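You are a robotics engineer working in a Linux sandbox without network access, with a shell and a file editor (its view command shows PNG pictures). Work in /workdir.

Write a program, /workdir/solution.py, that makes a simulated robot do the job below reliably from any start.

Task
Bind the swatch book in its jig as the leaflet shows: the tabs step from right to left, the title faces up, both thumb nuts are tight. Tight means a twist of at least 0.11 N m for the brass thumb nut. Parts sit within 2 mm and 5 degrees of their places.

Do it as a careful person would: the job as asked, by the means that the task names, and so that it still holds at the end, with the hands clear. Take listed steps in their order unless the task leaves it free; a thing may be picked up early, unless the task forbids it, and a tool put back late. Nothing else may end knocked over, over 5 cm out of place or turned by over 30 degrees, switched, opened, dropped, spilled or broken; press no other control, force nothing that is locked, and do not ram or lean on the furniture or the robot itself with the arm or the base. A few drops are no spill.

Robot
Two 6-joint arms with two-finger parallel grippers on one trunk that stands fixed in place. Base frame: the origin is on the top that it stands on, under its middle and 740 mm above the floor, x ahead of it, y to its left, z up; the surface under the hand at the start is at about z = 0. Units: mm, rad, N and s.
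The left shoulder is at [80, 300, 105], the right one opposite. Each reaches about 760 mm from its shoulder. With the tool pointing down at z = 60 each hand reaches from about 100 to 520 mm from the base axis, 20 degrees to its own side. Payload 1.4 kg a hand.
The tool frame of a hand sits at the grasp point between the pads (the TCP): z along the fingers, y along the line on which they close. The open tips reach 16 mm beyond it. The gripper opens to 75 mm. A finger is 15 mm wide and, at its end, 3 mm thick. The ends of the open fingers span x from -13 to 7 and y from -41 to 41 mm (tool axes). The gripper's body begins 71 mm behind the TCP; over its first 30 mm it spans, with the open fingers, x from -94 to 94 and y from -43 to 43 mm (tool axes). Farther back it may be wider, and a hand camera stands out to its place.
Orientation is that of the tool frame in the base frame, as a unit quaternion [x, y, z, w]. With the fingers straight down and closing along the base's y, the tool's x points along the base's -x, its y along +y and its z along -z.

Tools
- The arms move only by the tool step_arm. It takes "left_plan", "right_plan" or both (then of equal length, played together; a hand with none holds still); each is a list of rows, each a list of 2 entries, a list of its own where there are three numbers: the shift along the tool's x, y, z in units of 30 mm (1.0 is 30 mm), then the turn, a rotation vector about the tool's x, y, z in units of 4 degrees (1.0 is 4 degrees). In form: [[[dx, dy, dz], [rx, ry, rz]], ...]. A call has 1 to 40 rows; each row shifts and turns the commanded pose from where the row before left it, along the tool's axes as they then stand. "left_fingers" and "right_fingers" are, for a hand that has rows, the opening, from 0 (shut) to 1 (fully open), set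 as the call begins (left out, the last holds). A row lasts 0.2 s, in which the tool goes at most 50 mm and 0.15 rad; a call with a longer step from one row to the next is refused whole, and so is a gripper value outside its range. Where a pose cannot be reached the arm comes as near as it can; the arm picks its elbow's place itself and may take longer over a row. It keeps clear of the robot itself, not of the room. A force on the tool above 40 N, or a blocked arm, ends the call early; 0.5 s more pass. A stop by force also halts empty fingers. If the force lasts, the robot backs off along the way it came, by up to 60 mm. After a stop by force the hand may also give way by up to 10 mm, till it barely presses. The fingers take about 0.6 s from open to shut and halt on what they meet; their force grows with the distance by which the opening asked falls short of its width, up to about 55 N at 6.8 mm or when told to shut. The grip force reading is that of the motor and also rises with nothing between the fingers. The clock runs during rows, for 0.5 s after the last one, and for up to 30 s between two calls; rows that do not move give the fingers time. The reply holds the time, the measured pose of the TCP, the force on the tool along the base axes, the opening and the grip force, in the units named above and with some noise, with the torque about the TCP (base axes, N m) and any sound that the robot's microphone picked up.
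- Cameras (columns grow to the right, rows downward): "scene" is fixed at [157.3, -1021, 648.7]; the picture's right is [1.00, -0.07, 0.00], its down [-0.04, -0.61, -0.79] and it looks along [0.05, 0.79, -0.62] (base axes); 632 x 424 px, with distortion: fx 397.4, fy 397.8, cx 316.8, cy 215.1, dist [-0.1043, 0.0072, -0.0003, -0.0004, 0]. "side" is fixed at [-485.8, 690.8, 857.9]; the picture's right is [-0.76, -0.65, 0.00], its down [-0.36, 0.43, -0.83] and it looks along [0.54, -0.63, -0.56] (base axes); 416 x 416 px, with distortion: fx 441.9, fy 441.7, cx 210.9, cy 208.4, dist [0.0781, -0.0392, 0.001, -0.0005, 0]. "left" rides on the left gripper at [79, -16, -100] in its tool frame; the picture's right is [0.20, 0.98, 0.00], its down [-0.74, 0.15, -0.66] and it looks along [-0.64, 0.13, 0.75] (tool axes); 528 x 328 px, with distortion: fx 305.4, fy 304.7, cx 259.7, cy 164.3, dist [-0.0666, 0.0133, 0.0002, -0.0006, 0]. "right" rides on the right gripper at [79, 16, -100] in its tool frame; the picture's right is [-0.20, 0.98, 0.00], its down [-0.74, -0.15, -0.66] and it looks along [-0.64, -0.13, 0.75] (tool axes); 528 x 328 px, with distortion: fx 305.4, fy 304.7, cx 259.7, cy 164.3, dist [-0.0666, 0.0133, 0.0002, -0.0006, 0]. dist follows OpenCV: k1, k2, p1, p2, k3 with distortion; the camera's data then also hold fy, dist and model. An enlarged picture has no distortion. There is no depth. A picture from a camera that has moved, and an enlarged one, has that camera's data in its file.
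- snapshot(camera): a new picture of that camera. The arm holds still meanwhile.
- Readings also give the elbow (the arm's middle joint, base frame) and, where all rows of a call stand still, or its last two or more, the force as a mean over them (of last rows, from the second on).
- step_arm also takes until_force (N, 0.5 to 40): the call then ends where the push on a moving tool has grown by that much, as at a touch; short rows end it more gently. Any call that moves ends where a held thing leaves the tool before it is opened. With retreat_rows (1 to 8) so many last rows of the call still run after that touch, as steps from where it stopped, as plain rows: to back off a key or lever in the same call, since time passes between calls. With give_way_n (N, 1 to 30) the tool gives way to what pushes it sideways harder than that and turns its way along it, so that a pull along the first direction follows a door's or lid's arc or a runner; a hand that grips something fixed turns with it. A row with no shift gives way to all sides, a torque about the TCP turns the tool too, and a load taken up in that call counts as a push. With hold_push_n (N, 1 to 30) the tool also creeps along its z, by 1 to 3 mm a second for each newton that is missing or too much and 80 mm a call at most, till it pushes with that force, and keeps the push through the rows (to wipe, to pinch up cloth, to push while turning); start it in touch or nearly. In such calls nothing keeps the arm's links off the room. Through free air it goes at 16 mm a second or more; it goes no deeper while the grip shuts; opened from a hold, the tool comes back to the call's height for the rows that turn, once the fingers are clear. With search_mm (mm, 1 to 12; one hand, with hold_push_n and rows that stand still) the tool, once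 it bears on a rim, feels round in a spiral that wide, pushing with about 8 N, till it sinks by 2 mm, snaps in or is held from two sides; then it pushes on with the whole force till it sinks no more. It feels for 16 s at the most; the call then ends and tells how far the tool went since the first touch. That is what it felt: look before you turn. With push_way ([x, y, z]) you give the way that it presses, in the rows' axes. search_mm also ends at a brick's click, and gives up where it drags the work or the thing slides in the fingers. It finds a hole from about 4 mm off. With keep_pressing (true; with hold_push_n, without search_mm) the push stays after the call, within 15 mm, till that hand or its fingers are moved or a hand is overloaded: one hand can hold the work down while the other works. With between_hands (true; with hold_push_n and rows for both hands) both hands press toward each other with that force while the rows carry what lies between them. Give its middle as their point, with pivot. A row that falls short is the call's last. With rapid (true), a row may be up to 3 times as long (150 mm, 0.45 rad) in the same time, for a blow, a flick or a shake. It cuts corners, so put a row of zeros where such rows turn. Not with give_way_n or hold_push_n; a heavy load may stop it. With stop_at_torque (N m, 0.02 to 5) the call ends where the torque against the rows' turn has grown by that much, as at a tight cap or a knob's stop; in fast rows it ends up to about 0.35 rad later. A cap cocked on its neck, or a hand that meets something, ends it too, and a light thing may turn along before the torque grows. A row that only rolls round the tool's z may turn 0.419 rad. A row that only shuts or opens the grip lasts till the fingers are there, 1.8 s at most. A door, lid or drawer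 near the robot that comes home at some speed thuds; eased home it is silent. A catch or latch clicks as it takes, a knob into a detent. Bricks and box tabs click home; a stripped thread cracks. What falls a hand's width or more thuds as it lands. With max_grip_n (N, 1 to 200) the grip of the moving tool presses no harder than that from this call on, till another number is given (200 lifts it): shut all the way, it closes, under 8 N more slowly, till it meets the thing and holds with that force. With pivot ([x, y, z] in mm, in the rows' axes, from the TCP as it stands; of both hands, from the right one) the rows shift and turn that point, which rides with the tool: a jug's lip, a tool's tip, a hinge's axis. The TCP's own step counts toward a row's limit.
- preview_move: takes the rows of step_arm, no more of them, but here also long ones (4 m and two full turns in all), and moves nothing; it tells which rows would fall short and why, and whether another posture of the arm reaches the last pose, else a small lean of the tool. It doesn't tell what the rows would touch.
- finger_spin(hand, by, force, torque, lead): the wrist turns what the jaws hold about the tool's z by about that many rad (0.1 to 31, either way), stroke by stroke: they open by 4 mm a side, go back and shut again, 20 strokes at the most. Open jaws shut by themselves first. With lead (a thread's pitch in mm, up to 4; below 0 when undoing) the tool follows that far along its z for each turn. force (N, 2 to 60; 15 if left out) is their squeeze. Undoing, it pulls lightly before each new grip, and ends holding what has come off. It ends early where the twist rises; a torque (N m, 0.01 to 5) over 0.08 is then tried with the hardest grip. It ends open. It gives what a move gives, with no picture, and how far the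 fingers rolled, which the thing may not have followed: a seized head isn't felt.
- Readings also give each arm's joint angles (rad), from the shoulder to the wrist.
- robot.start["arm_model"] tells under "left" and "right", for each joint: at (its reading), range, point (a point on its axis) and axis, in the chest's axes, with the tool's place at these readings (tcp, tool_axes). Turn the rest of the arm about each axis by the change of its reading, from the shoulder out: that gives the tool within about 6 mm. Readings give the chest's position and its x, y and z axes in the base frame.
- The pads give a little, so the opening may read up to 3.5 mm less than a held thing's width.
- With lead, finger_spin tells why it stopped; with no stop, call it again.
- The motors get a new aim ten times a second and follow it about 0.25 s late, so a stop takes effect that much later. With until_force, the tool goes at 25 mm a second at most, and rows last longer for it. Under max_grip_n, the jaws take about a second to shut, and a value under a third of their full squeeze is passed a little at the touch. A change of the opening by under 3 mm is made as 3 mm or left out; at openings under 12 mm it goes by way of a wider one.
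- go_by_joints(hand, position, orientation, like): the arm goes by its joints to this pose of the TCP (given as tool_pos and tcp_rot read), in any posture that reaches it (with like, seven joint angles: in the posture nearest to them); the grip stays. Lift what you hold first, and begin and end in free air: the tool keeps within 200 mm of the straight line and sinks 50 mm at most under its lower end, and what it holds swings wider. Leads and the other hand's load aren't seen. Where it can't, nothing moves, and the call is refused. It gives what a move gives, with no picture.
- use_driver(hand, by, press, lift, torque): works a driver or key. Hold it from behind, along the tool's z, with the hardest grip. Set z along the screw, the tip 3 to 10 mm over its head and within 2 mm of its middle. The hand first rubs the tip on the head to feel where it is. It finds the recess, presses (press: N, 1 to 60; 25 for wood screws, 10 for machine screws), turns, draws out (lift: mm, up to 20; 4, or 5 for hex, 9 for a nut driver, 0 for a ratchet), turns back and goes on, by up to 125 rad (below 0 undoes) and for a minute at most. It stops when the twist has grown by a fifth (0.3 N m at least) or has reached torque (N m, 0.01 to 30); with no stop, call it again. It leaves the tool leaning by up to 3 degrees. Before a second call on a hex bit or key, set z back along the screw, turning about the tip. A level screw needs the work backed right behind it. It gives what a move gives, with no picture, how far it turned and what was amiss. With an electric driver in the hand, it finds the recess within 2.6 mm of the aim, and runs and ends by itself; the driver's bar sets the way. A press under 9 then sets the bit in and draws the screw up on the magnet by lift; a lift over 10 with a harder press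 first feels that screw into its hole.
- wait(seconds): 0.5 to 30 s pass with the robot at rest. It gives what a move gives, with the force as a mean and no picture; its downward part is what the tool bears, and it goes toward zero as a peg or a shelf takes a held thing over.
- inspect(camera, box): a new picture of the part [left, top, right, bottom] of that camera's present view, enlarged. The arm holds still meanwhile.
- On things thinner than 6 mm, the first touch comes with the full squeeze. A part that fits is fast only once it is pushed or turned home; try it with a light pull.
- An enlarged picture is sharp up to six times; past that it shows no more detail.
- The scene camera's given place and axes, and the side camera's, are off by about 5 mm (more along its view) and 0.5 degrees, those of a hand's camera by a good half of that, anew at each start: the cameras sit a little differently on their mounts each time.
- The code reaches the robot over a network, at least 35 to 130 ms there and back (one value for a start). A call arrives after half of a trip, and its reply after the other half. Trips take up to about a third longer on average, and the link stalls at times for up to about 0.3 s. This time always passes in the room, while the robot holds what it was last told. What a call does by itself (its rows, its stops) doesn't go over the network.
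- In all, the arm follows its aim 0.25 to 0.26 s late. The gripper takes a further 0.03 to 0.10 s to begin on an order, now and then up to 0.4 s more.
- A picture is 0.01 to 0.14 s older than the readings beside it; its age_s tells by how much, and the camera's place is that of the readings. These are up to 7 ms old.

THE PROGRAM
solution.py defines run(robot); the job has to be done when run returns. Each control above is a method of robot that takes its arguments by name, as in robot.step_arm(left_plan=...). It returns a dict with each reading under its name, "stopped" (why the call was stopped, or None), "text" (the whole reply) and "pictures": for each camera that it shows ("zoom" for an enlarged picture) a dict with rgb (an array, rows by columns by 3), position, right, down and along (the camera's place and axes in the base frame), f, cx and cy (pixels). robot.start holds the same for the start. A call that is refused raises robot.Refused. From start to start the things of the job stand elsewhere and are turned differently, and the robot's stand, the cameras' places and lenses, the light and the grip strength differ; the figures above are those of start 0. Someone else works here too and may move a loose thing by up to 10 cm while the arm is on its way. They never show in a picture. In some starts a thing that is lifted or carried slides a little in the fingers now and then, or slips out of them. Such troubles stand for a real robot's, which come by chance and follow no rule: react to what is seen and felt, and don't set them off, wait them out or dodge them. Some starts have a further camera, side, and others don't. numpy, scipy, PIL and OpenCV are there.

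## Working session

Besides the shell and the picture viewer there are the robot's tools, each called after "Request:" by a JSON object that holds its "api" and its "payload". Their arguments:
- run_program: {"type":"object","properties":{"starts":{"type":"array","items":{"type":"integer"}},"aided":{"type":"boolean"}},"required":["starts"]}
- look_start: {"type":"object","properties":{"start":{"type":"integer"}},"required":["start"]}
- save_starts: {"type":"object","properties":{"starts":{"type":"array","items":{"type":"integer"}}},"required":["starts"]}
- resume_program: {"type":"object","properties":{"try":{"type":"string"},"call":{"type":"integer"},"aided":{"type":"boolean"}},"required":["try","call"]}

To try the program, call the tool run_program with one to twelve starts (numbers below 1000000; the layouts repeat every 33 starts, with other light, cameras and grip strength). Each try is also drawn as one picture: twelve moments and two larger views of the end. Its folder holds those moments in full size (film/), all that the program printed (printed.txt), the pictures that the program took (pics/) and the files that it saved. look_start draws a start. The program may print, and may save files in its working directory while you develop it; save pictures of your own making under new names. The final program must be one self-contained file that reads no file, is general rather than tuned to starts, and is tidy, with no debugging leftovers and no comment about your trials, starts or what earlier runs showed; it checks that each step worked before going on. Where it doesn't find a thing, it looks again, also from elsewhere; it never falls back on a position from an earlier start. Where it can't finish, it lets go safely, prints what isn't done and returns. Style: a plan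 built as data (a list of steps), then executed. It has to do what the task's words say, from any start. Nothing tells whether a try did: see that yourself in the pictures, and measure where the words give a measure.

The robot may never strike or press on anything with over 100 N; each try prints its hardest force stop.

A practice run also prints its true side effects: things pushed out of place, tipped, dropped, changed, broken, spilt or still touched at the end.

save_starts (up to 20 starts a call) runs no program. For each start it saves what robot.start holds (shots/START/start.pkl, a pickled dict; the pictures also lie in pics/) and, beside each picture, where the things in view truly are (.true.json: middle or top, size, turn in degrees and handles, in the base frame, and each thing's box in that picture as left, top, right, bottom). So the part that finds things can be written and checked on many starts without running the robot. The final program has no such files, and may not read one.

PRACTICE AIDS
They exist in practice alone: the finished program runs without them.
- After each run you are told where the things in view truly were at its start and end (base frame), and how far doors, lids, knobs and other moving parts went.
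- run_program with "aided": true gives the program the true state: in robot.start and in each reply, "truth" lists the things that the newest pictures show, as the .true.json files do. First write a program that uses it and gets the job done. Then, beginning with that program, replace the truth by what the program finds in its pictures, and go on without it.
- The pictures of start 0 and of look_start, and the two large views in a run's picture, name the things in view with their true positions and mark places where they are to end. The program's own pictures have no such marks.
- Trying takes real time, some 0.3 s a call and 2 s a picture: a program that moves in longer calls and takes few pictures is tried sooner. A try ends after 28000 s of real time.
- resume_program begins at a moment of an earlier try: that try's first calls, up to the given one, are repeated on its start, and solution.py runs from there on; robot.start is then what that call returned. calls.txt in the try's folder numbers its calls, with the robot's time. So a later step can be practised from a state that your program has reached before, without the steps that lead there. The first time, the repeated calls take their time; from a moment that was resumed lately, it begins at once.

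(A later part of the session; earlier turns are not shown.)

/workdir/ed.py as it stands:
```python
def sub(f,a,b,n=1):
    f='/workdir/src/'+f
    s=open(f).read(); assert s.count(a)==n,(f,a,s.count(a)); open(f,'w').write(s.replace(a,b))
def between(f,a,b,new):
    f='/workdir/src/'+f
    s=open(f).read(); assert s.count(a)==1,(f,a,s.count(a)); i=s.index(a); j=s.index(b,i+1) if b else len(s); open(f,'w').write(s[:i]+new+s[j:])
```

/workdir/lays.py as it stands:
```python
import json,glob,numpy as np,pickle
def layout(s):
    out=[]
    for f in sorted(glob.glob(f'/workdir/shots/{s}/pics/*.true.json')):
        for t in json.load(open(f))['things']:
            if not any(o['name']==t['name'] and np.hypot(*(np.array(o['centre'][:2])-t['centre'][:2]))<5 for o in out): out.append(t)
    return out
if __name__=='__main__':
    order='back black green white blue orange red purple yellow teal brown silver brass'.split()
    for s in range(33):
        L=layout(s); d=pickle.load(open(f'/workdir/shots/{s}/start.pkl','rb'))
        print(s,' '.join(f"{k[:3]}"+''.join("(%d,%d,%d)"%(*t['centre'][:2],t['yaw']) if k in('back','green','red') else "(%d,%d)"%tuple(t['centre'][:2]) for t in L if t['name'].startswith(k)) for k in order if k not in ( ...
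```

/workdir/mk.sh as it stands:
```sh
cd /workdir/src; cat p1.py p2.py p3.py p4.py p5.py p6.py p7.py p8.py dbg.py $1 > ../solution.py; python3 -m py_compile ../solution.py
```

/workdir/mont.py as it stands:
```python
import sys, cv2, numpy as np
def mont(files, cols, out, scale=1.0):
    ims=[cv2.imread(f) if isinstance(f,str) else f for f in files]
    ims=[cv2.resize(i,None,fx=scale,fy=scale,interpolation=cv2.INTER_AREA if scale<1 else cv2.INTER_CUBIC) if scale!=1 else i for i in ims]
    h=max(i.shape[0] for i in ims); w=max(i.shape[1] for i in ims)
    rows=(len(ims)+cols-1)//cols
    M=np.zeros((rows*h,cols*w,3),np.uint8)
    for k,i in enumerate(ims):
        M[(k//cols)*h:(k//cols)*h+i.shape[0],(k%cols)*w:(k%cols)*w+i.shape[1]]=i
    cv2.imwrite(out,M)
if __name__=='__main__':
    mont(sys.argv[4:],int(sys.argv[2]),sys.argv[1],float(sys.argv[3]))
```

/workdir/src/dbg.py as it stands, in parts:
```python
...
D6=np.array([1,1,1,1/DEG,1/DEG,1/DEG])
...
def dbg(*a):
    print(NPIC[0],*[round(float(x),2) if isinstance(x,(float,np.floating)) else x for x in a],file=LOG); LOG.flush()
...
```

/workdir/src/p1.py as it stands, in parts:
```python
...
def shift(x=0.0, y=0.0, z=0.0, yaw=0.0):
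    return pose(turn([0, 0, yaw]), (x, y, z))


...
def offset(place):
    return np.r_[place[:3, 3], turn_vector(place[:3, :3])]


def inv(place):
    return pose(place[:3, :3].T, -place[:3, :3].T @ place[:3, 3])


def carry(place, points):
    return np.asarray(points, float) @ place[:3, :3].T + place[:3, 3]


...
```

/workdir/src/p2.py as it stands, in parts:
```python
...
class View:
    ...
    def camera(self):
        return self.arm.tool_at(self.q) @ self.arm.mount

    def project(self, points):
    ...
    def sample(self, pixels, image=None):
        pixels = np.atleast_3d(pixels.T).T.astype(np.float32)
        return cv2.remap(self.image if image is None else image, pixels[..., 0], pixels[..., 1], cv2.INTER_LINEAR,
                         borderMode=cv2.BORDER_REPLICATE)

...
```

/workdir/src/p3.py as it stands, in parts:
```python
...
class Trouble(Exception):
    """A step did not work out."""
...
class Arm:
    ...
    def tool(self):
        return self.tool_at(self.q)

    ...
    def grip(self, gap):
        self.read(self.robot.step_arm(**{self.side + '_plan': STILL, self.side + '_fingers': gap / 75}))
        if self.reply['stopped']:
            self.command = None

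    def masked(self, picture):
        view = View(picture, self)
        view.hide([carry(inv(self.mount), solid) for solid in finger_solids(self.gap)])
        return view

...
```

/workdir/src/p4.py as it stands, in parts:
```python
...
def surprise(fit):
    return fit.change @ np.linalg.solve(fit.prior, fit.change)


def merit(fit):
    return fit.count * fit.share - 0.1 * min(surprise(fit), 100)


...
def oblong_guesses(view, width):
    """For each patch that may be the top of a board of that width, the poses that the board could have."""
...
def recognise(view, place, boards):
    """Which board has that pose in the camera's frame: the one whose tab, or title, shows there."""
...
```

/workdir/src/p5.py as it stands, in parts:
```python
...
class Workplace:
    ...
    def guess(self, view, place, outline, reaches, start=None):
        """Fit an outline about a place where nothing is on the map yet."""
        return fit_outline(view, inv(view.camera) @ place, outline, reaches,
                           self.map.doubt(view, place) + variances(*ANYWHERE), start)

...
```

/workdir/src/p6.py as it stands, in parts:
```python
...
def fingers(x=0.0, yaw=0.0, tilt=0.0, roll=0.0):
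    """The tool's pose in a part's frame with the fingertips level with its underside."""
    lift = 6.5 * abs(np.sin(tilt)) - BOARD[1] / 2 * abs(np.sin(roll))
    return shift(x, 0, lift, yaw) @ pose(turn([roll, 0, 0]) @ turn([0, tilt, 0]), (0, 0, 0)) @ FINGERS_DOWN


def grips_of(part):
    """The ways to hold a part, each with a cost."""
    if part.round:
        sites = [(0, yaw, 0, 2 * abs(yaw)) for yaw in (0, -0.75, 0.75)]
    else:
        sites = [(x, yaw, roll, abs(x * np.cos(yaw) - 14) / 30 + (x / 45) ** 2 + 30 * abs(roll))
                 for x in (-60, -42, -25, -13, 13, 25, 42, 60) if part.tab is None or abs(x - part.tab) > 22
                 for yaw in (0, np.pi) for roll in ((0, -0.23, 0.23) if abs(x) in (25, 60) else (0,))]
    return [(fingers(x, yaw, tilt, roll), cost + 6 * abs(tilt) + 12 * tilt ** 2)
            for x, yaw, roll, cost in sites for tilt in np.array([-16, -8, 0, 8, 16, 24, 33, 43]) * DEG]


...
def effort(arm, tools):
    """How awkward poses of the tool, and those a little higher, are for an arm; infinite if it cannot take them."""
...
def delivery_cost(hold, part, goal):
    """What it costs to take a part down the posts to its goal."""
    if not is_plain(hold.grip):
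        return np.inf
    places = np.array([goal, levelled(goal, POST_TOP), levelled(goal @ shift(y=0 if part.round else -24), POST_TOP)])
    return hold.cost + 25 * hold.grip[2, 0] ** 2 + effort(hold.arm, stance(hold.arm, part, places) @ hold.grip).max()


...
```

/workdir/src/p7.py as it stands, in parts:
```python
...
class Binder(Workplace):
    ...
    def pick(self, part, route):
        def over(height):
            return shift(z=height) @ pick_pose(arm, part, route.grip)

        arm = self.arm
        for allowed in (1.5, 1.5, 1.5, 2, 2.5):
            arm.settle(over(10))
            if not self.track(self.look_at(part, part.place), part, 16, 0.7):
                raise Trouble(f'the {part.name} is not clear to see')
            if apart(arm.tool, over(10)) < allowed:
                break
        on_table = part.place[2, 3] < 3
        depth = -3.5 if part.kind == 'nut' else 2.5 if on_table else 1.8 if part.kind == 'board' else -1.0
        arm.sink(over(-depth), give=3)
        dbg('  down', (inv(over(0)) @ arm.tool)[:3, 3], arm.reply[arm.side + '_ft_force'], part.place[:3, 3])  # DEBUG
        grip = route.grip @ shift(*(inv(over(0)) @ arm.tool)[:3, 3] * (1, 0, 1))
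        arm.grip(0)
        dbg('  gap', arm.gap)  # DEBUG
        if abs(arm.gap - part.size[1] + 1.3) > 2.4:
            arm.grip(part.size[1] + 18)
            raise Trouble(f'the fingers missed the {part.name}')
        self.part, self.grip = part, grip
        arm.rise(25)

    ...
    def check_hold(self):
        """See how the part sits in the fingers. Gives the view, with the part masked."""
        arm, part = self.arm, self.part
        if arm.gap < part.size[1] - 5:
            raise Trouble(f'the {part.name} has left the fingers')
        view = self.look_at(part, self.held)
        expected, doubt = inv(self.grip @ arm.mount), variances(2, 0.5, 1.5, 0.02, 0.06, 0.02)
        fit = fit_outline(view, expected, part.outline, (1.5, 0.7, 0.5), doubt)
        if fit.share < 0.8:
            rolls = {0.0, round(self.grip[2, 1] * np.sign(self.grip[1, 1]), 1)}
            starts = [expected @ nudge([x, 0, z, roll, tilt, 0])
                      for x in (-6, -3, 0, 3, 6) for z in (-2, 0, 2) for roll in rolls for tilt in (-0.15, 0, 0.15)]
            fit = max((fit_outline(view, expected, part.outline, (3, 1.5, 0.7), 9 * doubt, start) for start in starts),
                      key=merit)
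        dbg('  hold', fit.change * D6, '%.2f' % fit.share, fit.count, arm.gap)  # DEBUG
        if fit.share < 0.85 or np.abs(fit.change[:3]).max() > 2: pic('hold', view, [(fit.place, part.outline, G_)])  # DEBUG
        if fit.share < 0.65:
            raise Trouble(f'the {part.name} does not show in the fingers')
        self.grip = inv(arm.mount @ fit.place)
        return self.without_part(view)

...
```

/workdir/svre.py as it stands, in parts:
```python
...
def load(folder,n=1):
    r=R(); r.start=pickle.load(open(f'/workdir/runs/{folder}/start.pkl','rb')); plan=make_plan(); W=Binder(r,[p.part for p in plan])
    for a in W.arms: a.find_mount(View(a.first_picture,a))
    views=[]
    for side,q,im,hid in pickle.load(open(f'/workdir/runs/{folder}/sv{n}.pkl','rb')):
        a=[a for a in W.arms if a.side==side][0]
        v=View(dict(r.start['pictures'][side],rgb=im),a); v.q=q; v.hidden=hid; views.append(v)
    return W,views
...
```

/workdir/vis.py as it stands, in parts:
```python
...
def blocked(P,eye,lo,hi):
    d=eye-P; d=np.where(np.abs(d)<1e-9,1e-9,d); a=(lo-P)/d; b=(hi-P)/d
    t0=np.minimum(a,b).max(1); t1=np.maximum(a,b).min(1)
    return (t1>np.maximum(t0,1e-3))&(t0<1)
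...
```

```bash
cd /workdir; cat > fix9.py <<'E'
from ed import *
sub('p7.py',"""        \"\"\"See how the part sits in the fingers. Gives the view, with the part masked.\"\"\"
        arm, part = self.arm, self.part
""","""        \"\"\"See how the part sits in the fingers. Gives the view, with the part masked.

        Less of its outline is asked of a nut, whose far rim mirrors the table.
        \"\"\"
        arm, part = self.arm, self.part
        least = 0.6 if part.kind == 'nut' else 0.8
""")
sub('p7.py',"        if fit.share < 0.8:\n            rolls","        if fit.share < least:\n            rolls")
sub('p7.py',"""for start in starts),
                      key=merit)
        dbg('  hold'""","""for start in starts),
                      key=lambda fit: merit(fit) - surprise(fit))
        dbg('  hold'""")
sub('p7.py',"        if fit.share < 0.65:\n            raise Trouble(f'the {part.name} does not show in the fingers')","        if fit.share < least - 0.15:\n            raise Trouble(f'the {part.name} does not show in the fingers')")
sub('p6.py',"    return hold.cost + 25 * hold.grip[2, 0] ** 2 + effort(","    slant = (130 if part.kind == 'nut' else 25) * hold.grip[2, 0] ** 2\n    return hold.cost + slant + effort(")
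E
python3 fix9.py; sh mk.sh e0.py; grep -E "SURVEY" runs/047_start119/log.txt | cut -c1-600; awk '/CK orange/{f=1} f{print}' runs/047_start119/log.txt | cut -c1-220 | head -40
```

```text
0 SURVEY [('jig', [351, -193, 0, -46]), ('black ', None), ('purple', [182, 7, 12, -140]), ('blue b', [595, -295, 12, 49]), ('teal b', [321, 123, 12, 41]), ('green ', [474, -432, 12, -133]), ('yellow', [127, 74, 12, -138]), ('orange', [660, -354, 12, 46]), ('red bo', [237, -59, 12, 38]), ('white ', [601, -548, 12, 47]), ('front ', [266, 189, 12, 38]), ('first ', [339, 29, 12, 1]), ('second', [688, -451, 12, -4]), ('first ', [685, 98, -1, -18]), ('second', [455, -113, 0, 7])]
0 SURVEY [('jig', [351, -193, 0, -46]), ('black ', None), ('purple', [181, 9, 12, -140]), ('blue b', [595, -292, 12, 48]), ('teal b', [320, 126, 12, 41]), ('green ', [472, -426, 12, -133]), ('yellow', [125, 76, 12, -138]), ('orange', [660, -351, 12, 45]), ('red bo', [237, -57, 12, 38]), ('white ', [601, -545, 12, 47]), ('front ', [264, 192, 12, 38]), ('first ', [691, -449, 12, 1]), ('second', [337, 31, 12, 0]), ('first ', [455, -110, 0, 7]), ('second', [504, -212, 0, 20])]
0 SURVEY [('jig', [352, -193, 0, -46]), ('black ', None), ('purple', [182, 7, 12, -140]), ('blue b', [597, -295, 12, 49]), ('teal b', [321, 123, 12, 41]), ('green ', [474, -430, 12, -133]), ('yellow', [126, 74, 12, -138]), ('orange', [662, -354, 12, 46]), ('red bo', [237, -59, 12, 38]), ('white ', [603, -549, 12, 47]), ('front ', [266, 190, 12, 38]), ('first ', [339, 27, 12, 0]), ('second', [685, -450, 12, 0]), ('first ', [455, -113, 0, -13]), ('second', [504, -215, 0, -7])]
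0 SURVEY [('jig', [352, -193, 0, -46]), ('black ', [543, -498, 12, -130]), ('purple', [183, 6, 12, -140]), ('blue b', [597, -295, 12, 48]), ('teal b', [322, 122, 12, 41]), ('green ', [477, -435, 12, -133]), ('yellow', [127, 73, 12, -138]), ('orange', [662, -355, 12, 45]), ('red bo', [238, -60, 12, 38]), ('white ', [602, -549, 12, 47]), ('front ', [266, 189, 12, 38]), ('first ', [340, 28, 12, 0]), ('second', [689, -452, 12, -2]), ('first ', [686, 95, -1, -7]), ('second', [457, -114, 0, 4])]
70 CK orange board call 424 t 832.1
70 route orange board [ 663.53 -351.63   11.89    0.06    0.     45.62] right x-60 yaw-174 tilt23 roll-13 [ 312. -348.  -45.] t 832.1
70   track orange board [-1.99 -0.56 -2.17 -0.73  0.14 -0.41] 1.00 131 s6 sd [3.9  3.48 4.54] [0.36 0.09 0.24] 2 True
71   track orange board [ 3.79  2.42 -1.24 -0.16  0.15  0.39] 0.96 130 s15 sd [1.26 1.22 1.58] [0.39 0.09 0.15] 1 True
72   track orange board [ 1.8   0.48 -0.05 -0.09 -0.05  0.07] 0.97 132 s9 sd [0.69 0.58 0.78] [0.33 0.08 0.14] 1 True
73   track orange board [ 0.19 -0.23 -0.23 -0.05  0.01 -0.06] 0.98 133 s2 sd [0.62 0.55 0.73] [0.29 0.08 0.13] 1 True
74   track orange board [ 0.2  -0.05 -0.19 -0.05 -0.01  0.  ] 0.97 132 s1 sd [0.58 0.51 0.69] [0.27 0.07 0.13] 1 True
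75      sink 8.05 [ 0.66  1.3  13.76] 5.72 [11.1, -2.1, 3.6]
75      sink 7.76 [ 0.48  1.32 13.52] 11.47 [9.1, -2.1, 5.4]
75      sink 7.52 [ 0.38  1.11 13.34] 17.29 [8.8, -1.6, 7.0]
75   down [-5.58 -2.13 -9.94] [8.8, -1.6, 7.0] [ 662.89 -349.62   11.99]
75   gap 0.0
75 TROUBLE orange board 0 the fingers missed the orange board
75 CK trouble call 441 t 860.0
75 CK orange board call 443 t 864.9
75 route orange board [ 662.89 -349.62   11.99   -0.     -0.01   45.09] right x-60 yaw180 tilt43 roll0 [ 312. -348.  -60.] t 864.9
75   track orange board [  3.35 -16.81   0.32  -0.74   0.48   5.4 ] 0.47 64 s158 sd [2.52 2.56 3.6 ] [0.83 0.27 0.33] 4 False
76 TROUBLE orange board 1 the orange board is not where it was
76 CK trouble call 448 t 869.3
76 CK orange board call 450 t 873.8
76 TROUBLE orange board 2 no arm can bring the orange board to the jig
76 CK trouble call 453 t 881.6
76 CK orange board call 455 t 885.6
76 TROUBLE orange board 3 no arm can bring the orange board to the jig
76 CK trouble call 456 t 885.6
76 CK orange board call 458 t 889.4
76 TROUBLE orange board 4 no arm can bring the orange board to the jig
76 CK trouble call 459 t 889.4
76 CK orange board call 461 t 893.2
76 TROUBLE orange board 5 no arm can bring the orange board to the jig
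76 CK trouble call 462 t 893.2
76 CK orange board call 464 t 897.0
76 TROUBLE orange board 6 no arm can bring the orange board to the jig
76 CK trouble call 465 t 897.0
76 CK orange board call 467 t 900.8
76 TROUBLE orange board 7 no arm can bring the orange board to the jig
76 CK trouble call 468 t 900.8
76 CK orange board call 470 t 904.6
76 TROUBLE orange board 8 no arm can bring the orange board to the jig
76 CK trouble call 471 t 904.6
```

```bash
cd /workdir; ls runs/047_start119/pics | grep scene.png | head -8; python3 mont.py v/m.png 3 0.65 runs/047_start119/d07[0145]*.jpg $(ls runs/047_start119/pics/*scene.png | sed -n 5,6p)
```

```text
000_scene.png
058_scene.png
111_scene.png
161_scene.png
488_scene.png
495_scene.png
500_scene.png
503_scene.png
```

View /workdir/v/m.png

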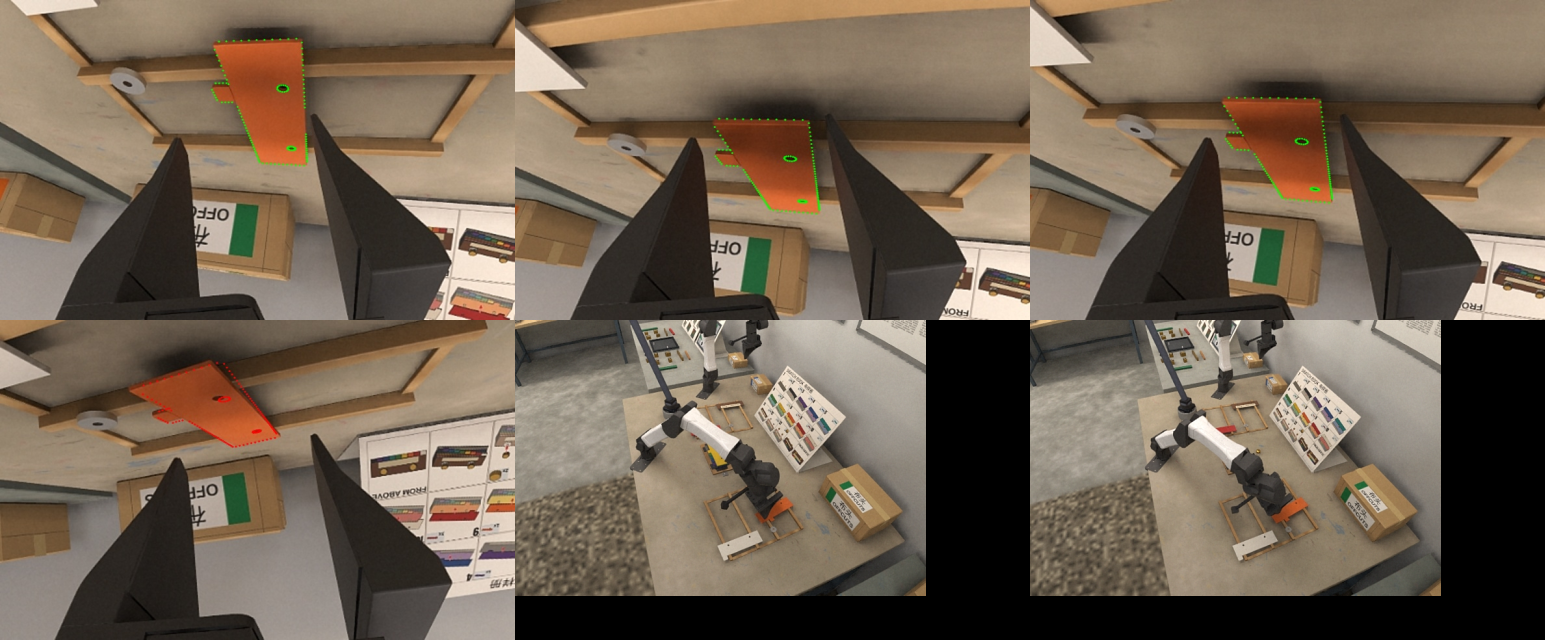

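```bash
cd /workdir; cat plantest.py; grep -h " route " runs/04[27]_*/log.txt | grep -E "board|cover" | sed -E 's/.*(left|right) (x\S+ yaw\S+ tilt\S+ roll\S+).*/\2/' | sed -E 's/yaw\S+ //; s/x-/x/; s/-0/0/g' | sort | uniq -c | sort -rn; grep -E " route |  down|  gap" runs/042_start86/log.txt | grep -A2 -E "x-?(60|42)|roll-?1" | cut -c1-170;  grep -E " route |  down|  gap" runs/047_start119/log.txt | grep -A2 -E "x-?(60|42)|roll-?1" | cut -c1-170
```

```text
import pickle,numpy as np,sys,os,time,shutil
shutil.copy('/workdir/solution.py','/tmp/sol.py')
sys.path[:0]=['/tmp','/workdir']; os.chdir('/tmp')
from sol import *
from lays import layout
class R: pass
for s in map(int,sys.argv[1:]):
    r=R(); r.start=pickle.load(open(f'/workdir/shots/{s}/start.pkl','rb')); plan=make_plan(); W=Binder(r,[p.part for p in plan]); L=layout(s)
    for p in W.parts:
        key={'washer':'silver','nut':'brass'}.get(p.kind,'brown' if p.tab is None else p.name.split()[0])
        c=[t for t in L if t['name'].startswith(key)]
        if c:
            t=c[-1 if p.name.startswith('second') else 0]; p.place=shift(*t['centre'][:2],p.support,t['yaw']*DEG)
    N={p.name.split()[0]:p.place for p in W.parts[:10]}
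    rests=[N['black']@shift(-85,0),N['red']@shift(85,92)]
    y=(rests[0][1,3]+rests[1][1,3])/2; y=min((-220,-170,-120,-70,-20,30),key=lambda v:abs(v-y))
    W.jig.place={20:shift(342,-181,0,-np.pi/4),31:shift(164,-220,0,-np.pi/2)}.get(s,shift(264,y,0,-np.pi/2))
    W.bare[:]=True
    for P in rests: W.bare&=~(np.abs(carry(inv(P),TABLE)[...,:2])<(150,130)).all(-1)
    for x,y0,a,b in ((60,300,38,102),(60,-300,38,102),(0,0,45,45)): W.bare&=~(np.abs(TABLE[...,:2]-(x,y0))<(a,b)).all(-1)
    for t in W.things:
        if t.place is not None: W.extent+=list(carry(t.place,box_corners(-t.size/2,t.size/2))[:,:2])
    out=[];t0=time.time()
    for st in plan:
        p=st.part; o=p.name[:3]+':'
        if p.place is None: continue
        if p.kind=='washer': p.slat=yaw_of(min(rests,key=lambda r:apart(r,p.place)))+np.pi/2
        if not p.round and os.environ.get('R'): p.place=W.jig.place@st.seat; continue
        for k in range(4):
            try: rt=plan_route(W.arms,p,W.jig.place@st.seat,*W.free_spots(p))
            except Trouble: o+='FAIL'; break
            g=rt.grip; to=W.jig.place@st.seat if rt.spot is None else rt.spot
            c=min(clearance(rt.arm,T) for T in (pick_pose(rt.arm,p,g),stance(rt.arm,p,to)@g)); x=carry(g,(0,0,16))[0]*np.sign(g[0,0]); tl=-np.arcsin(g[2,0])/DEG
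            o+=rt.arm.side[0].upper()+('%d'%round(x) if not p.round and abs(x-13)>1 else '')+('t%d'%round(tl) if abs(tl)>1 else '')+('y%d'%round(yaw_of(g)/DEG) if p.round and abs(yaw_of(g))>.1 else '')+('r' if abs(g[2,1])>.1 else '')+('c%d'%c if c<22 else '')
            p.place=to
            if rt.spot is None: break
        if p.kind=='nut' and 'FAIL' not in o:
            p.place=shift(z=4.5)@p.place
            try: [setattr(a,'parked',a is not rt.arm) for a in W.arms]; sw=plan_sweep(W.arms,p); o+='' if sw[0] is rt.arm else '>'; sw=sw[1:]
            except Trouble: sw=(0,0)
            o+='[%.1f %.1f]'%sw
        out.append(o)
    print(s,round(W.jig.place[1,3]),' '.join(out),'%.0fs'%(time.time()-t0),flush=True)
    163 x13 tilt0 roll0
     29 x25 tilt0 roll0
     12 x13 tilt8 roll0
     10 x13 tilt-8 roll0
      6 x13 tilt16 roll0
      5 x25 tilt24 roll0
      3 x42 tilt0 roll0
      3 x13 tilt24 roll0
      2 x60 tilt43 roll0
      2 x60 tilt23 roll-13
      1 x60 tilt-8 roll13
      1 x42 tilt-8 roll0
      1 x26 tilt4 roll-1
      1 x25 tilt8 roll0
      1 x25 tilt42 roll-13
      1 x25 tilt16 roll0
      1 x25 tilt0 roll-13
      1 x25 tilt-8 roll0
      1 x25 tilt-16 roll0
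      1 x14 tilt17 roll0
      1 x14 tilt15 roll-1
      1 x14 tilt-8 roll-1
      1 x14 tilt-1 roll0
      1 x14 tilt-1 roll-1
      1 x13 tilt8 roll-1
      1 x13 tilt4 roll0
      1 x13 tilt-16 roll0
      1 x13 tilt-1 roll0
      1 x12 tilt25 roll1
      1 x12 tilt1 roll0
37 route teal board [318.24 138.02  12.    -0.    -0.02  42.51] right x-14 yaw180 tilt15 roll-1 None t 409.0
42 route teal board [ 327.59 -348.65    0.      0.      0.    -44.96] right x-13 yaw180 tilt-0 roll0 None t 454.6
45   down [ 0.29  0.98 -1.7 ] [0.5, -0.7, 7.0] [ 329.87 -345.73   -0.02]
--
68 route yellow board [ 126.34   81.55   12.01   -0.03    0.01 -136.48] right x14 yaw-0 tilt-8 roll-1 None t 611.3
72 route yellow board [ 327.39 -398.12    0.     -0.     -0.   -105.15] right x13 yaw0 tilt-0 roll0 None t 639.4
75   down [ 0.06 -0.41 -1.77] [2.1, -0.2, 7.8] [ 334.5  -397.74   -0.06]
--
81 route orange board [ 671.11 -335.05   11.93    0.06    0.05   46.84] right x-60 yaw-174 tilt23 roll-13 [ 312. -364.  -45.] t 693.9
85   down [-3.73 -2.93 -7.54] [9.6, -3.5, 6.1] [ 670.87 -331.36   11.99]
85   gap 0.0
85 route orange board [ 670.87 -331.36   11.99    0.01    0.01   46.54] right x-60 yaw180 tilt43 roll0 [ 328. -348.  -60.] t 723.9
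86 route orange board [ 682.77 -337.33   11.99    0.02   -0.04   51.98] right x-60 yaw2 tilt-8 roll13 [ 328. -380.   75.] t 733.0
90   down [-0.18  0.06 -1.97] [8.0, -4.2, 5.9] [ 682.21 -333.57   11.97]
90   gap 42.7
--
107 route white board [ 615.3  -527.91   12.08    0.1    -0.04   48.03] right x-25 yaw-168 tilt42 roll-13 [ 312. -364.  -60.] t 898.4
111   down [ 2.33 -0.08 -2.99] [0.6, -7.4, 8.7] [ 618.65 -508.11   11.98]
111   gap 42.7
0 route black board [ 542.65 -497.78   11.57   -0.25    0.38 -129.93] right x25 yaw0 tilt-0 roll-13 [ 312. -412. -120.] t 388.1
4   down [-1.11 -0.26 -2.04] [2.1, -0.8, 6.1] [ 540.19 -492.99   12.  ]
4   gap 42.4
--
70 route orange board [ 663.53 -351.63   11.89    0.06    0.     45.62] right x-60 yaw-174 tilt23 roll-13 [ 312. -348.  -45.] t 832.1
75   down [-5.58 -2.13 -9.94] [8.8, -1.6, 7.0] [ 662.89 -349.62   11.99]
75   gap 0.0
75 route orange board [ 662.89 -349.62   11.99   -0.     -0.01   45.09] right x-60 yaw180 tilt43 roll0 [ 312. -348.  -60.] t 864.9
```

```bash
cd /workdir; cat > fix10.py <<'E'
from ed import *
sub('p6.py',"for x in (-60, -42, -25, -13, 13, 25, 42, 60) if","for x in (-67, -42, -25, -13, 13, 25, 42, 67) if")
sub('p6.py',"if abs(x) in (25, 60) else","if abs(x) in (25, 67) else")
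sub('p7.py',"""        grip = route.grip @ shift(*(inv(over(0))""","""        if arm.tool[2, 3] > over(part.size[2])[2, 3]:
            arm.blocked.append(over(0))
            raise Trouble(f'the fingers do not get down beside the {part.name}')
        grip = route.grip @ shift(*(inv(over(0))""")
E
python3 fix10.py; sh mk.sh e0.py; (python3 plantest.py 20 31 11 27 &  R=1 python3 plantest.py 0 1 2 3 4 5 6 7 8 9; wait); cat svre.py; python3 - <<'E'
import pickle,cv2,numpy as np
ims=[]
for k in (1,2,3):
    V=pickle.load(open('/workdir/runs/047_start119/sv%d.pkl'%k,'rb'))
    ims.append(np.hstack([v[2][...,::-1] for v in V[:3]]))
cv2.imwrite('/workdir/v/m.png',np.vstack(ims))
E
```

```text
0 -220 fir:Rt8 sec:R fir:Rt16R[-1.7 0.1] sec:Rt8[-1.8 0.2] 1s
1 -20 fir:R sec:R fir:R[-1.8 0.1] sec:R[-1.8 0.1] 1s
2 -20 fir:L sec:R fir:R[-1.8 0.1] sec:R[-1.8 0.1] 1s
3 30 fir:L sec:R fir:L[-1.8 0.1] sec:R[-1.8 0.1] 1s
4 -220 fir:R sec:Rt8 fir:Rt8[-1.7 0.1] sec:R[-1.8 0.2] 1s
5 -220 fir:R sec:R fir:R[-1.7 0.1] sec:R[-1.8 0.2] 1s
6 -220 fir:R sec:R fir:R[-1.8 0.1] sec:R[-1.8 0.2] 1s
7 -220 fir:R sec:R fir:R[-1.7 0.1] sec:R[-1.8 0.2] 1s
20 -181 bla:Rt-8 pur:R blu:Rt24 tea:R25t8 gre:R25 yel:Rt-8c20 ora:R67t16rR red:R whi:R-25t-16rR fro:R25t16 fir:R sec:Rt43R fir:R[-1.8 0.1] sec:R[-1.8 0.1] 8s
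8 -220 fir:R sec:R fir:R[-1.7 0.1] sec:R[-1.8 0.2] 1s
9 -70 fir:Lt8 sec:R fir:R[-1.8 0.1] sec:R[-1.8 0.1] 1s
31 -220 bla:R-13t-8c19 pur:R-13t-8c20 blu:R-13t-8c21 tea:Rt8R-13t-8c21 gre:R-25t-8c4 yel:Rc17 ora:Rc17 red:R-13t-8 whi:Rc17 fro:R25t16R-13t-8 fir:Ry43 sec:Ry-43 fir:Ry-43[-1.8 0.2] sec:Ry-43[0.3 1.2] 6s
11 -120 bla:R pur:L-13R blu:RR-13 tea:L25t8 gre:R25 yel:L-42R ora:R-13R red:R whi:R fro:L25t8 fir:Lt8 sec:R fir:Lt16>[-1.8 0.1] sec:R[-1.8 0.1] 9s
27 30 bla:R-13 pur:L-13L blu:Rt8L tea:L gre:R25 yel:LL-13 ora:R-13R red:L-13 whi:R-13R fro:L fir:L sec:R fir:Lt24L[-1.8 0.1] sec:Lt24R[-1.8 0.1] 10s
import pickle,numpy as np,sys,os,time,shutil
shutil.copy('/workdir/solution.py','/tmp/sol.py')
sys.path[:0]=['/tmp','/workdir']; os.chdir('/tmp')
from sol import *
import copy
class R: pass
def load(folder,n=1):
    r=R(); r.start=pickle.load(open(f'/workdir/runs/{folder}/start.pkl','rb')); plan=make_plan(); W=Binder(r,[p.part for p in plan])
    for a in W.arms: a.find_mount(View(a.first_picture,a))
    views=[]
    for side,q,im,hid in pickle.load(open(f'/workdir/runs/{folder}/sv{n}.pkl','rb')):
        a=[a for a in W.arms if a.side==side][0]
        v=View(dict(r.start['pictures'][side],rgb=im),a); v.q=q; v.hidden=hid; views.append(v)
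    return W,views
if __name__=='__main__':
  for f in sys.argv[1:]:
    W,views=load(f)
    old=W.sight
    def sight(view,thing,seen):
        p=view.camera@seen
        ok=old(view,thing,seen); print(views.index(view),thing.name,offset(p)*D6,ok,None if thing.place is None else offset(thing.place)[:3]); return ok
    W.sight=sight
    for k,v in enumerate(views): W.sight_oblongs(v); cv2.imwrite(f'/workdir/v/sv{k}.png',v.image[...,::-1])
```

View /workdir/v/m.png

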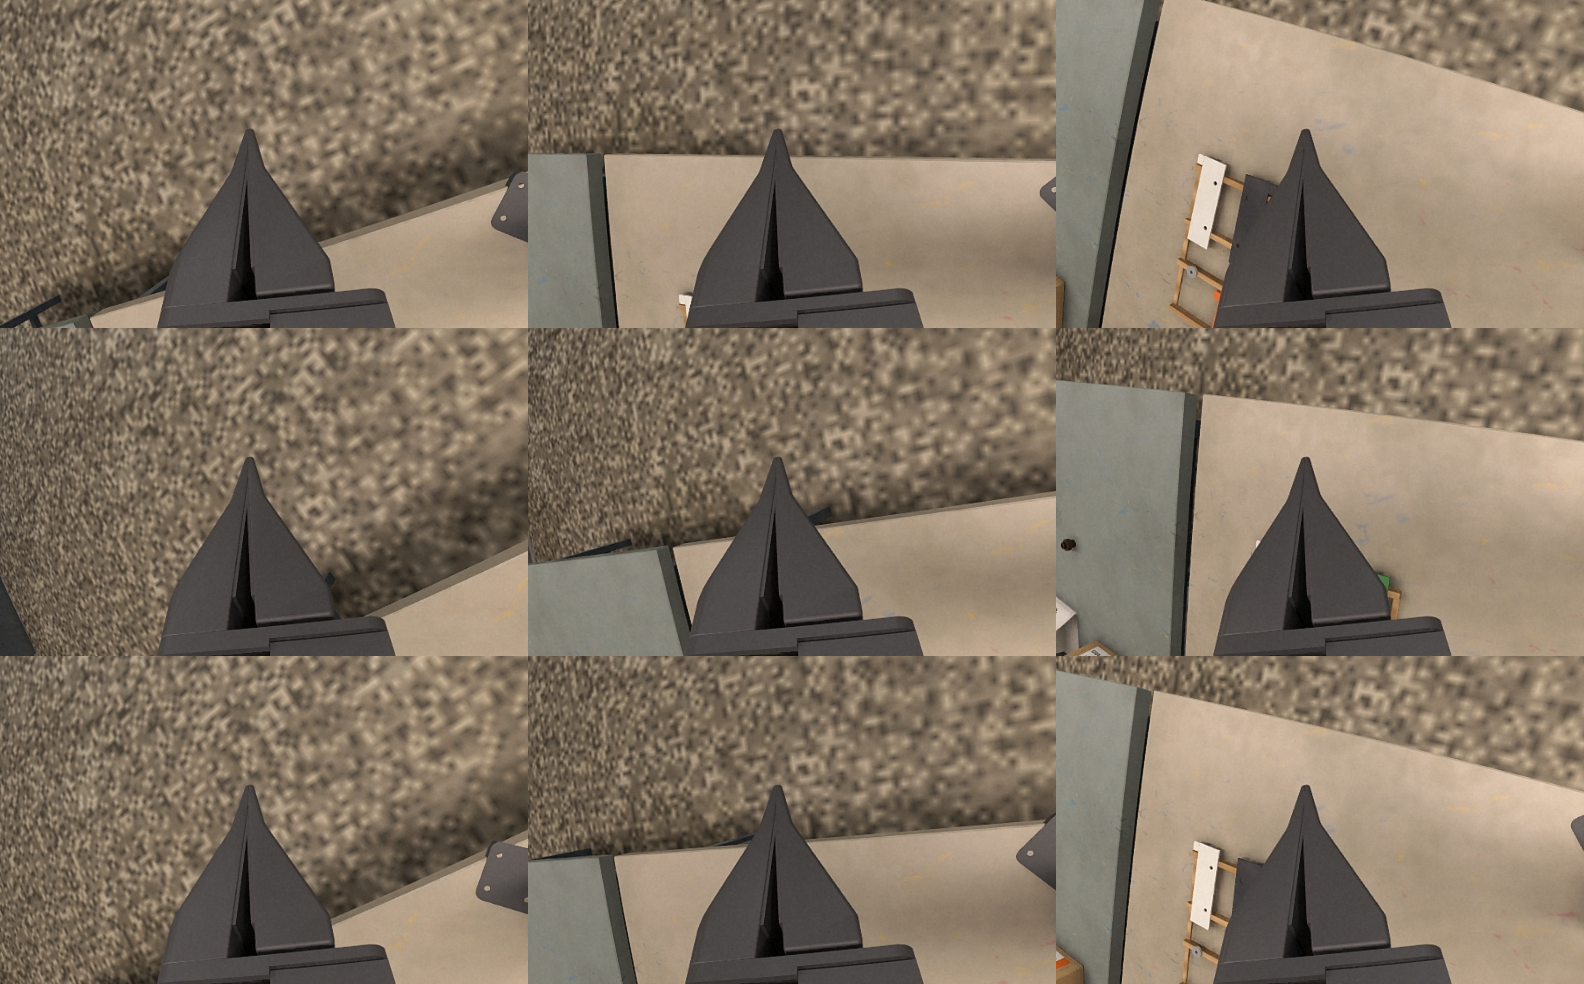

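```bash
cd /workdir; python3 - <<'E'
import pickle,cv2,numpy as np
ims=[]
for k in (1,2,3):
    V=pickle.load(open('/workdir/runs/047_start119/sv%d.pkl'%k,'rb'))
    ims.append(np.hstack([v[2][...,::-1] for v in V[3:6]]))
cv2.imwrite('/workdir/v/m.png',np.vstack(ims))
E
cat > sv2.py <<'E'
from svre import *
for n in (1,2,3,4):
  W,views=load('047_start119',n); boards=W.parts[:10]
  for k,v in enumerate(views[:7]):
    for places in oblong_guesses(v,44):
        if np.linalg.norm(places[0][:2,3]-(540,-490))<60:
            fit=max((W.guess(v,shift(z=12)@p,plain_outline,(8,4,2,1)) for p in places),key=lambda f:f.count)
            r=recognise(v,fit.place,boards)
            def tone(xs,ys): return np.median(np.log(v.sample(v.project(carry(fit.place,[(x,y,3) for x in xs for y in ys])))[0]+25),0)
            body=tone((-65,-55,-25,-10,10,25,55,65),[9])
            print(n,k,offset(v.camera@fit.place)*D6,'%.2f'%fit.share,fit.count,r and r.name,np.array([np.linalg.norm(tone(b.tab+np.array((-3.5,0,3.5)),(-25,-28,-30))-body) for b in boards[:9]]))
E
python3 sv2.py
```

```text
1 2 [ 556.71 -514.64   13.25   -2.21    5.83   48.64] 0.67 86 None [0.63 0.67 0.64 0.59 0.6  0.57 0.58 0.58 0.54]
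1 2 [ 484.64 -497.25   12.16    5.87    2.12   35.41] 0.37 33 front cover [0.72 0.39 0.07 0.28 0.56 0.44 0.67 0.72 0.75]
1 2 [ 556.68 -514.63   13.29   -2.21    5.84   48.64] 0.67 86 None [0.63 0.67 0.64 0.59 0.6  0.57 0.58 0.58 0.54]
1 2 [ 484.18 -485.64   21.17    2.75  -17.39 -142.49] 0.40 34 None [0.8  0.81 0.81 0.81 0.8  0.8  0.8  0.78 0.77]
1 3 [ 587.85 -523.18    0.27   -6.58   -9.95 -131.42] 0.66 83 None [1.59 0.94 1.78 1.69 1.79 1.84 1.79 0.88 1.54]
1 3 [ 524.19 -470.53   -5.3    -7.41    6.05 -125.97] 0.91 116 None [0.1  0.61 0.36 0.25 0.25 0.23 0.27 0.83 0.15]
1 3 [ 588.98 -523.9    -1.56   -8.38    4.44   48.71] 0.72 91 None [0.67 0.69 0.63 0.6  0.53 0.51 0.52 0.64 0.46]
1 3 [ 524.24 -470.57   -5.47   -7.2     5.92 -125.86] 0.90 115 None [0.1  0.59 0.36 0.24 0.25 0.21 0.25 0.91 0.15]
2 3 [ 567.02 -519.68   20.19  -10.01    7.74   46.86] 0.75 96 None [0.68 0.68 0.66 0.59 0.56 0.51 0.51 0.51 0.48]
2 3 [ 576.48 -520.69    7.01  -14.05    5.44   47.33] 0.73 94 None [0.67 0.68 0.67 0.58 0.57 0.52 0.51 0.53 0.49]
3 2 [ 549.84 -512.5     8.74    1.01    4.75   49.7 ] 0.68 87 None [0.66 0.65 0.64 0.58 0.57 0.54 0.58 0.53 0.56]
3 2 [ 550.76 -512.55    7.77   -5.51    1.09 -130.05] 0.61 78 None [1.41 1.29 1.7  1.7  1.57 1.64 1.82 0.72 0.95]
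3 3 [ 573.98 -520.03    4.8    -4.49    5.76   48.2 ] 0.72 92 None [0.71 0.7  0.66 0.61 0.55 0.53 0.53 0.68 0.47]
3 3 [ 513.3  -469.3    -1.47   -5.95    9.56 -124.25] 0.76 97 None [0.05 0.09 0.47 0.43 0.26 0.33 0.4  1.06 0.16]
3 3 [ 573.45 -519.87    5.46   -4.53    5.94   48.1 ] 0.71 91 None [0.71 0.7  0.65 0.61 0.55 0.53 0.53 0.65 0.48]
3 3 [ 513.31 -469.3    -1.5    -5.93    9.57 -124.24] 0.76 97 None [0.06 0.09 0.47 0.43 0.26 0.33 0.4  1.06 0.16]
4 2 [ 557.57 -514.57   12.59   -1.83    5.88   48.82] 0.70 89 None [0.65 0.66 0.66 0.64 0.58 0.57 0.55 0.61 0.5 ]
4 2 [ 535.38 -472.4    -6.95   -6.3    -9.64   47.4 ] 0.44 42 front cover [0.84 1.55 1.55 1.03 0.12 0.13 0.16 0.72 0.22]
4 2 [ 565.74 -513.13    4.47   -4.28    6.1    48.12] 0.75 96 None [0.65 0.68 0.66 0.62 0.58 0.56 0.55 0.68 0.5 ]
4 2 [ 473.88 -486.85   24.     -1.67  -11.79 -141.96] 0.50 41 None [0.33 0.31 0.31 0.31 0.28 0.28 0.28 0.28 0.26]
4 3 [ 574.44 -521.31   16.19   -4.08    4.99   49.4 ] 0.73 86 None [0.67 0.66 0.62 0.57 0.52 0.48 0.52 0.5  0.06]
4 3 [ 524.18 -470.45   -4.76   -7.47    5.95 -125.92] 0.94 120 None [0.08 0.56 0.34 0.25 0.25 0.31 0.28 0.71 0.13]
4 3 [ 574.43 -521.31   16.21   -4.08    5.     49.4 ] 0.73 86 None [0.67 0.66 0.62 0.57 0.52 0.48 0.52 0.5  0.06]
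4 3 [ 524.19 -470.46   -4.78   -7.46    5.95 -125.91] 0.93 119 None [0.08 0.56 0.34 0.25 0.25 0.31 0.28 0.72 0.13]
```

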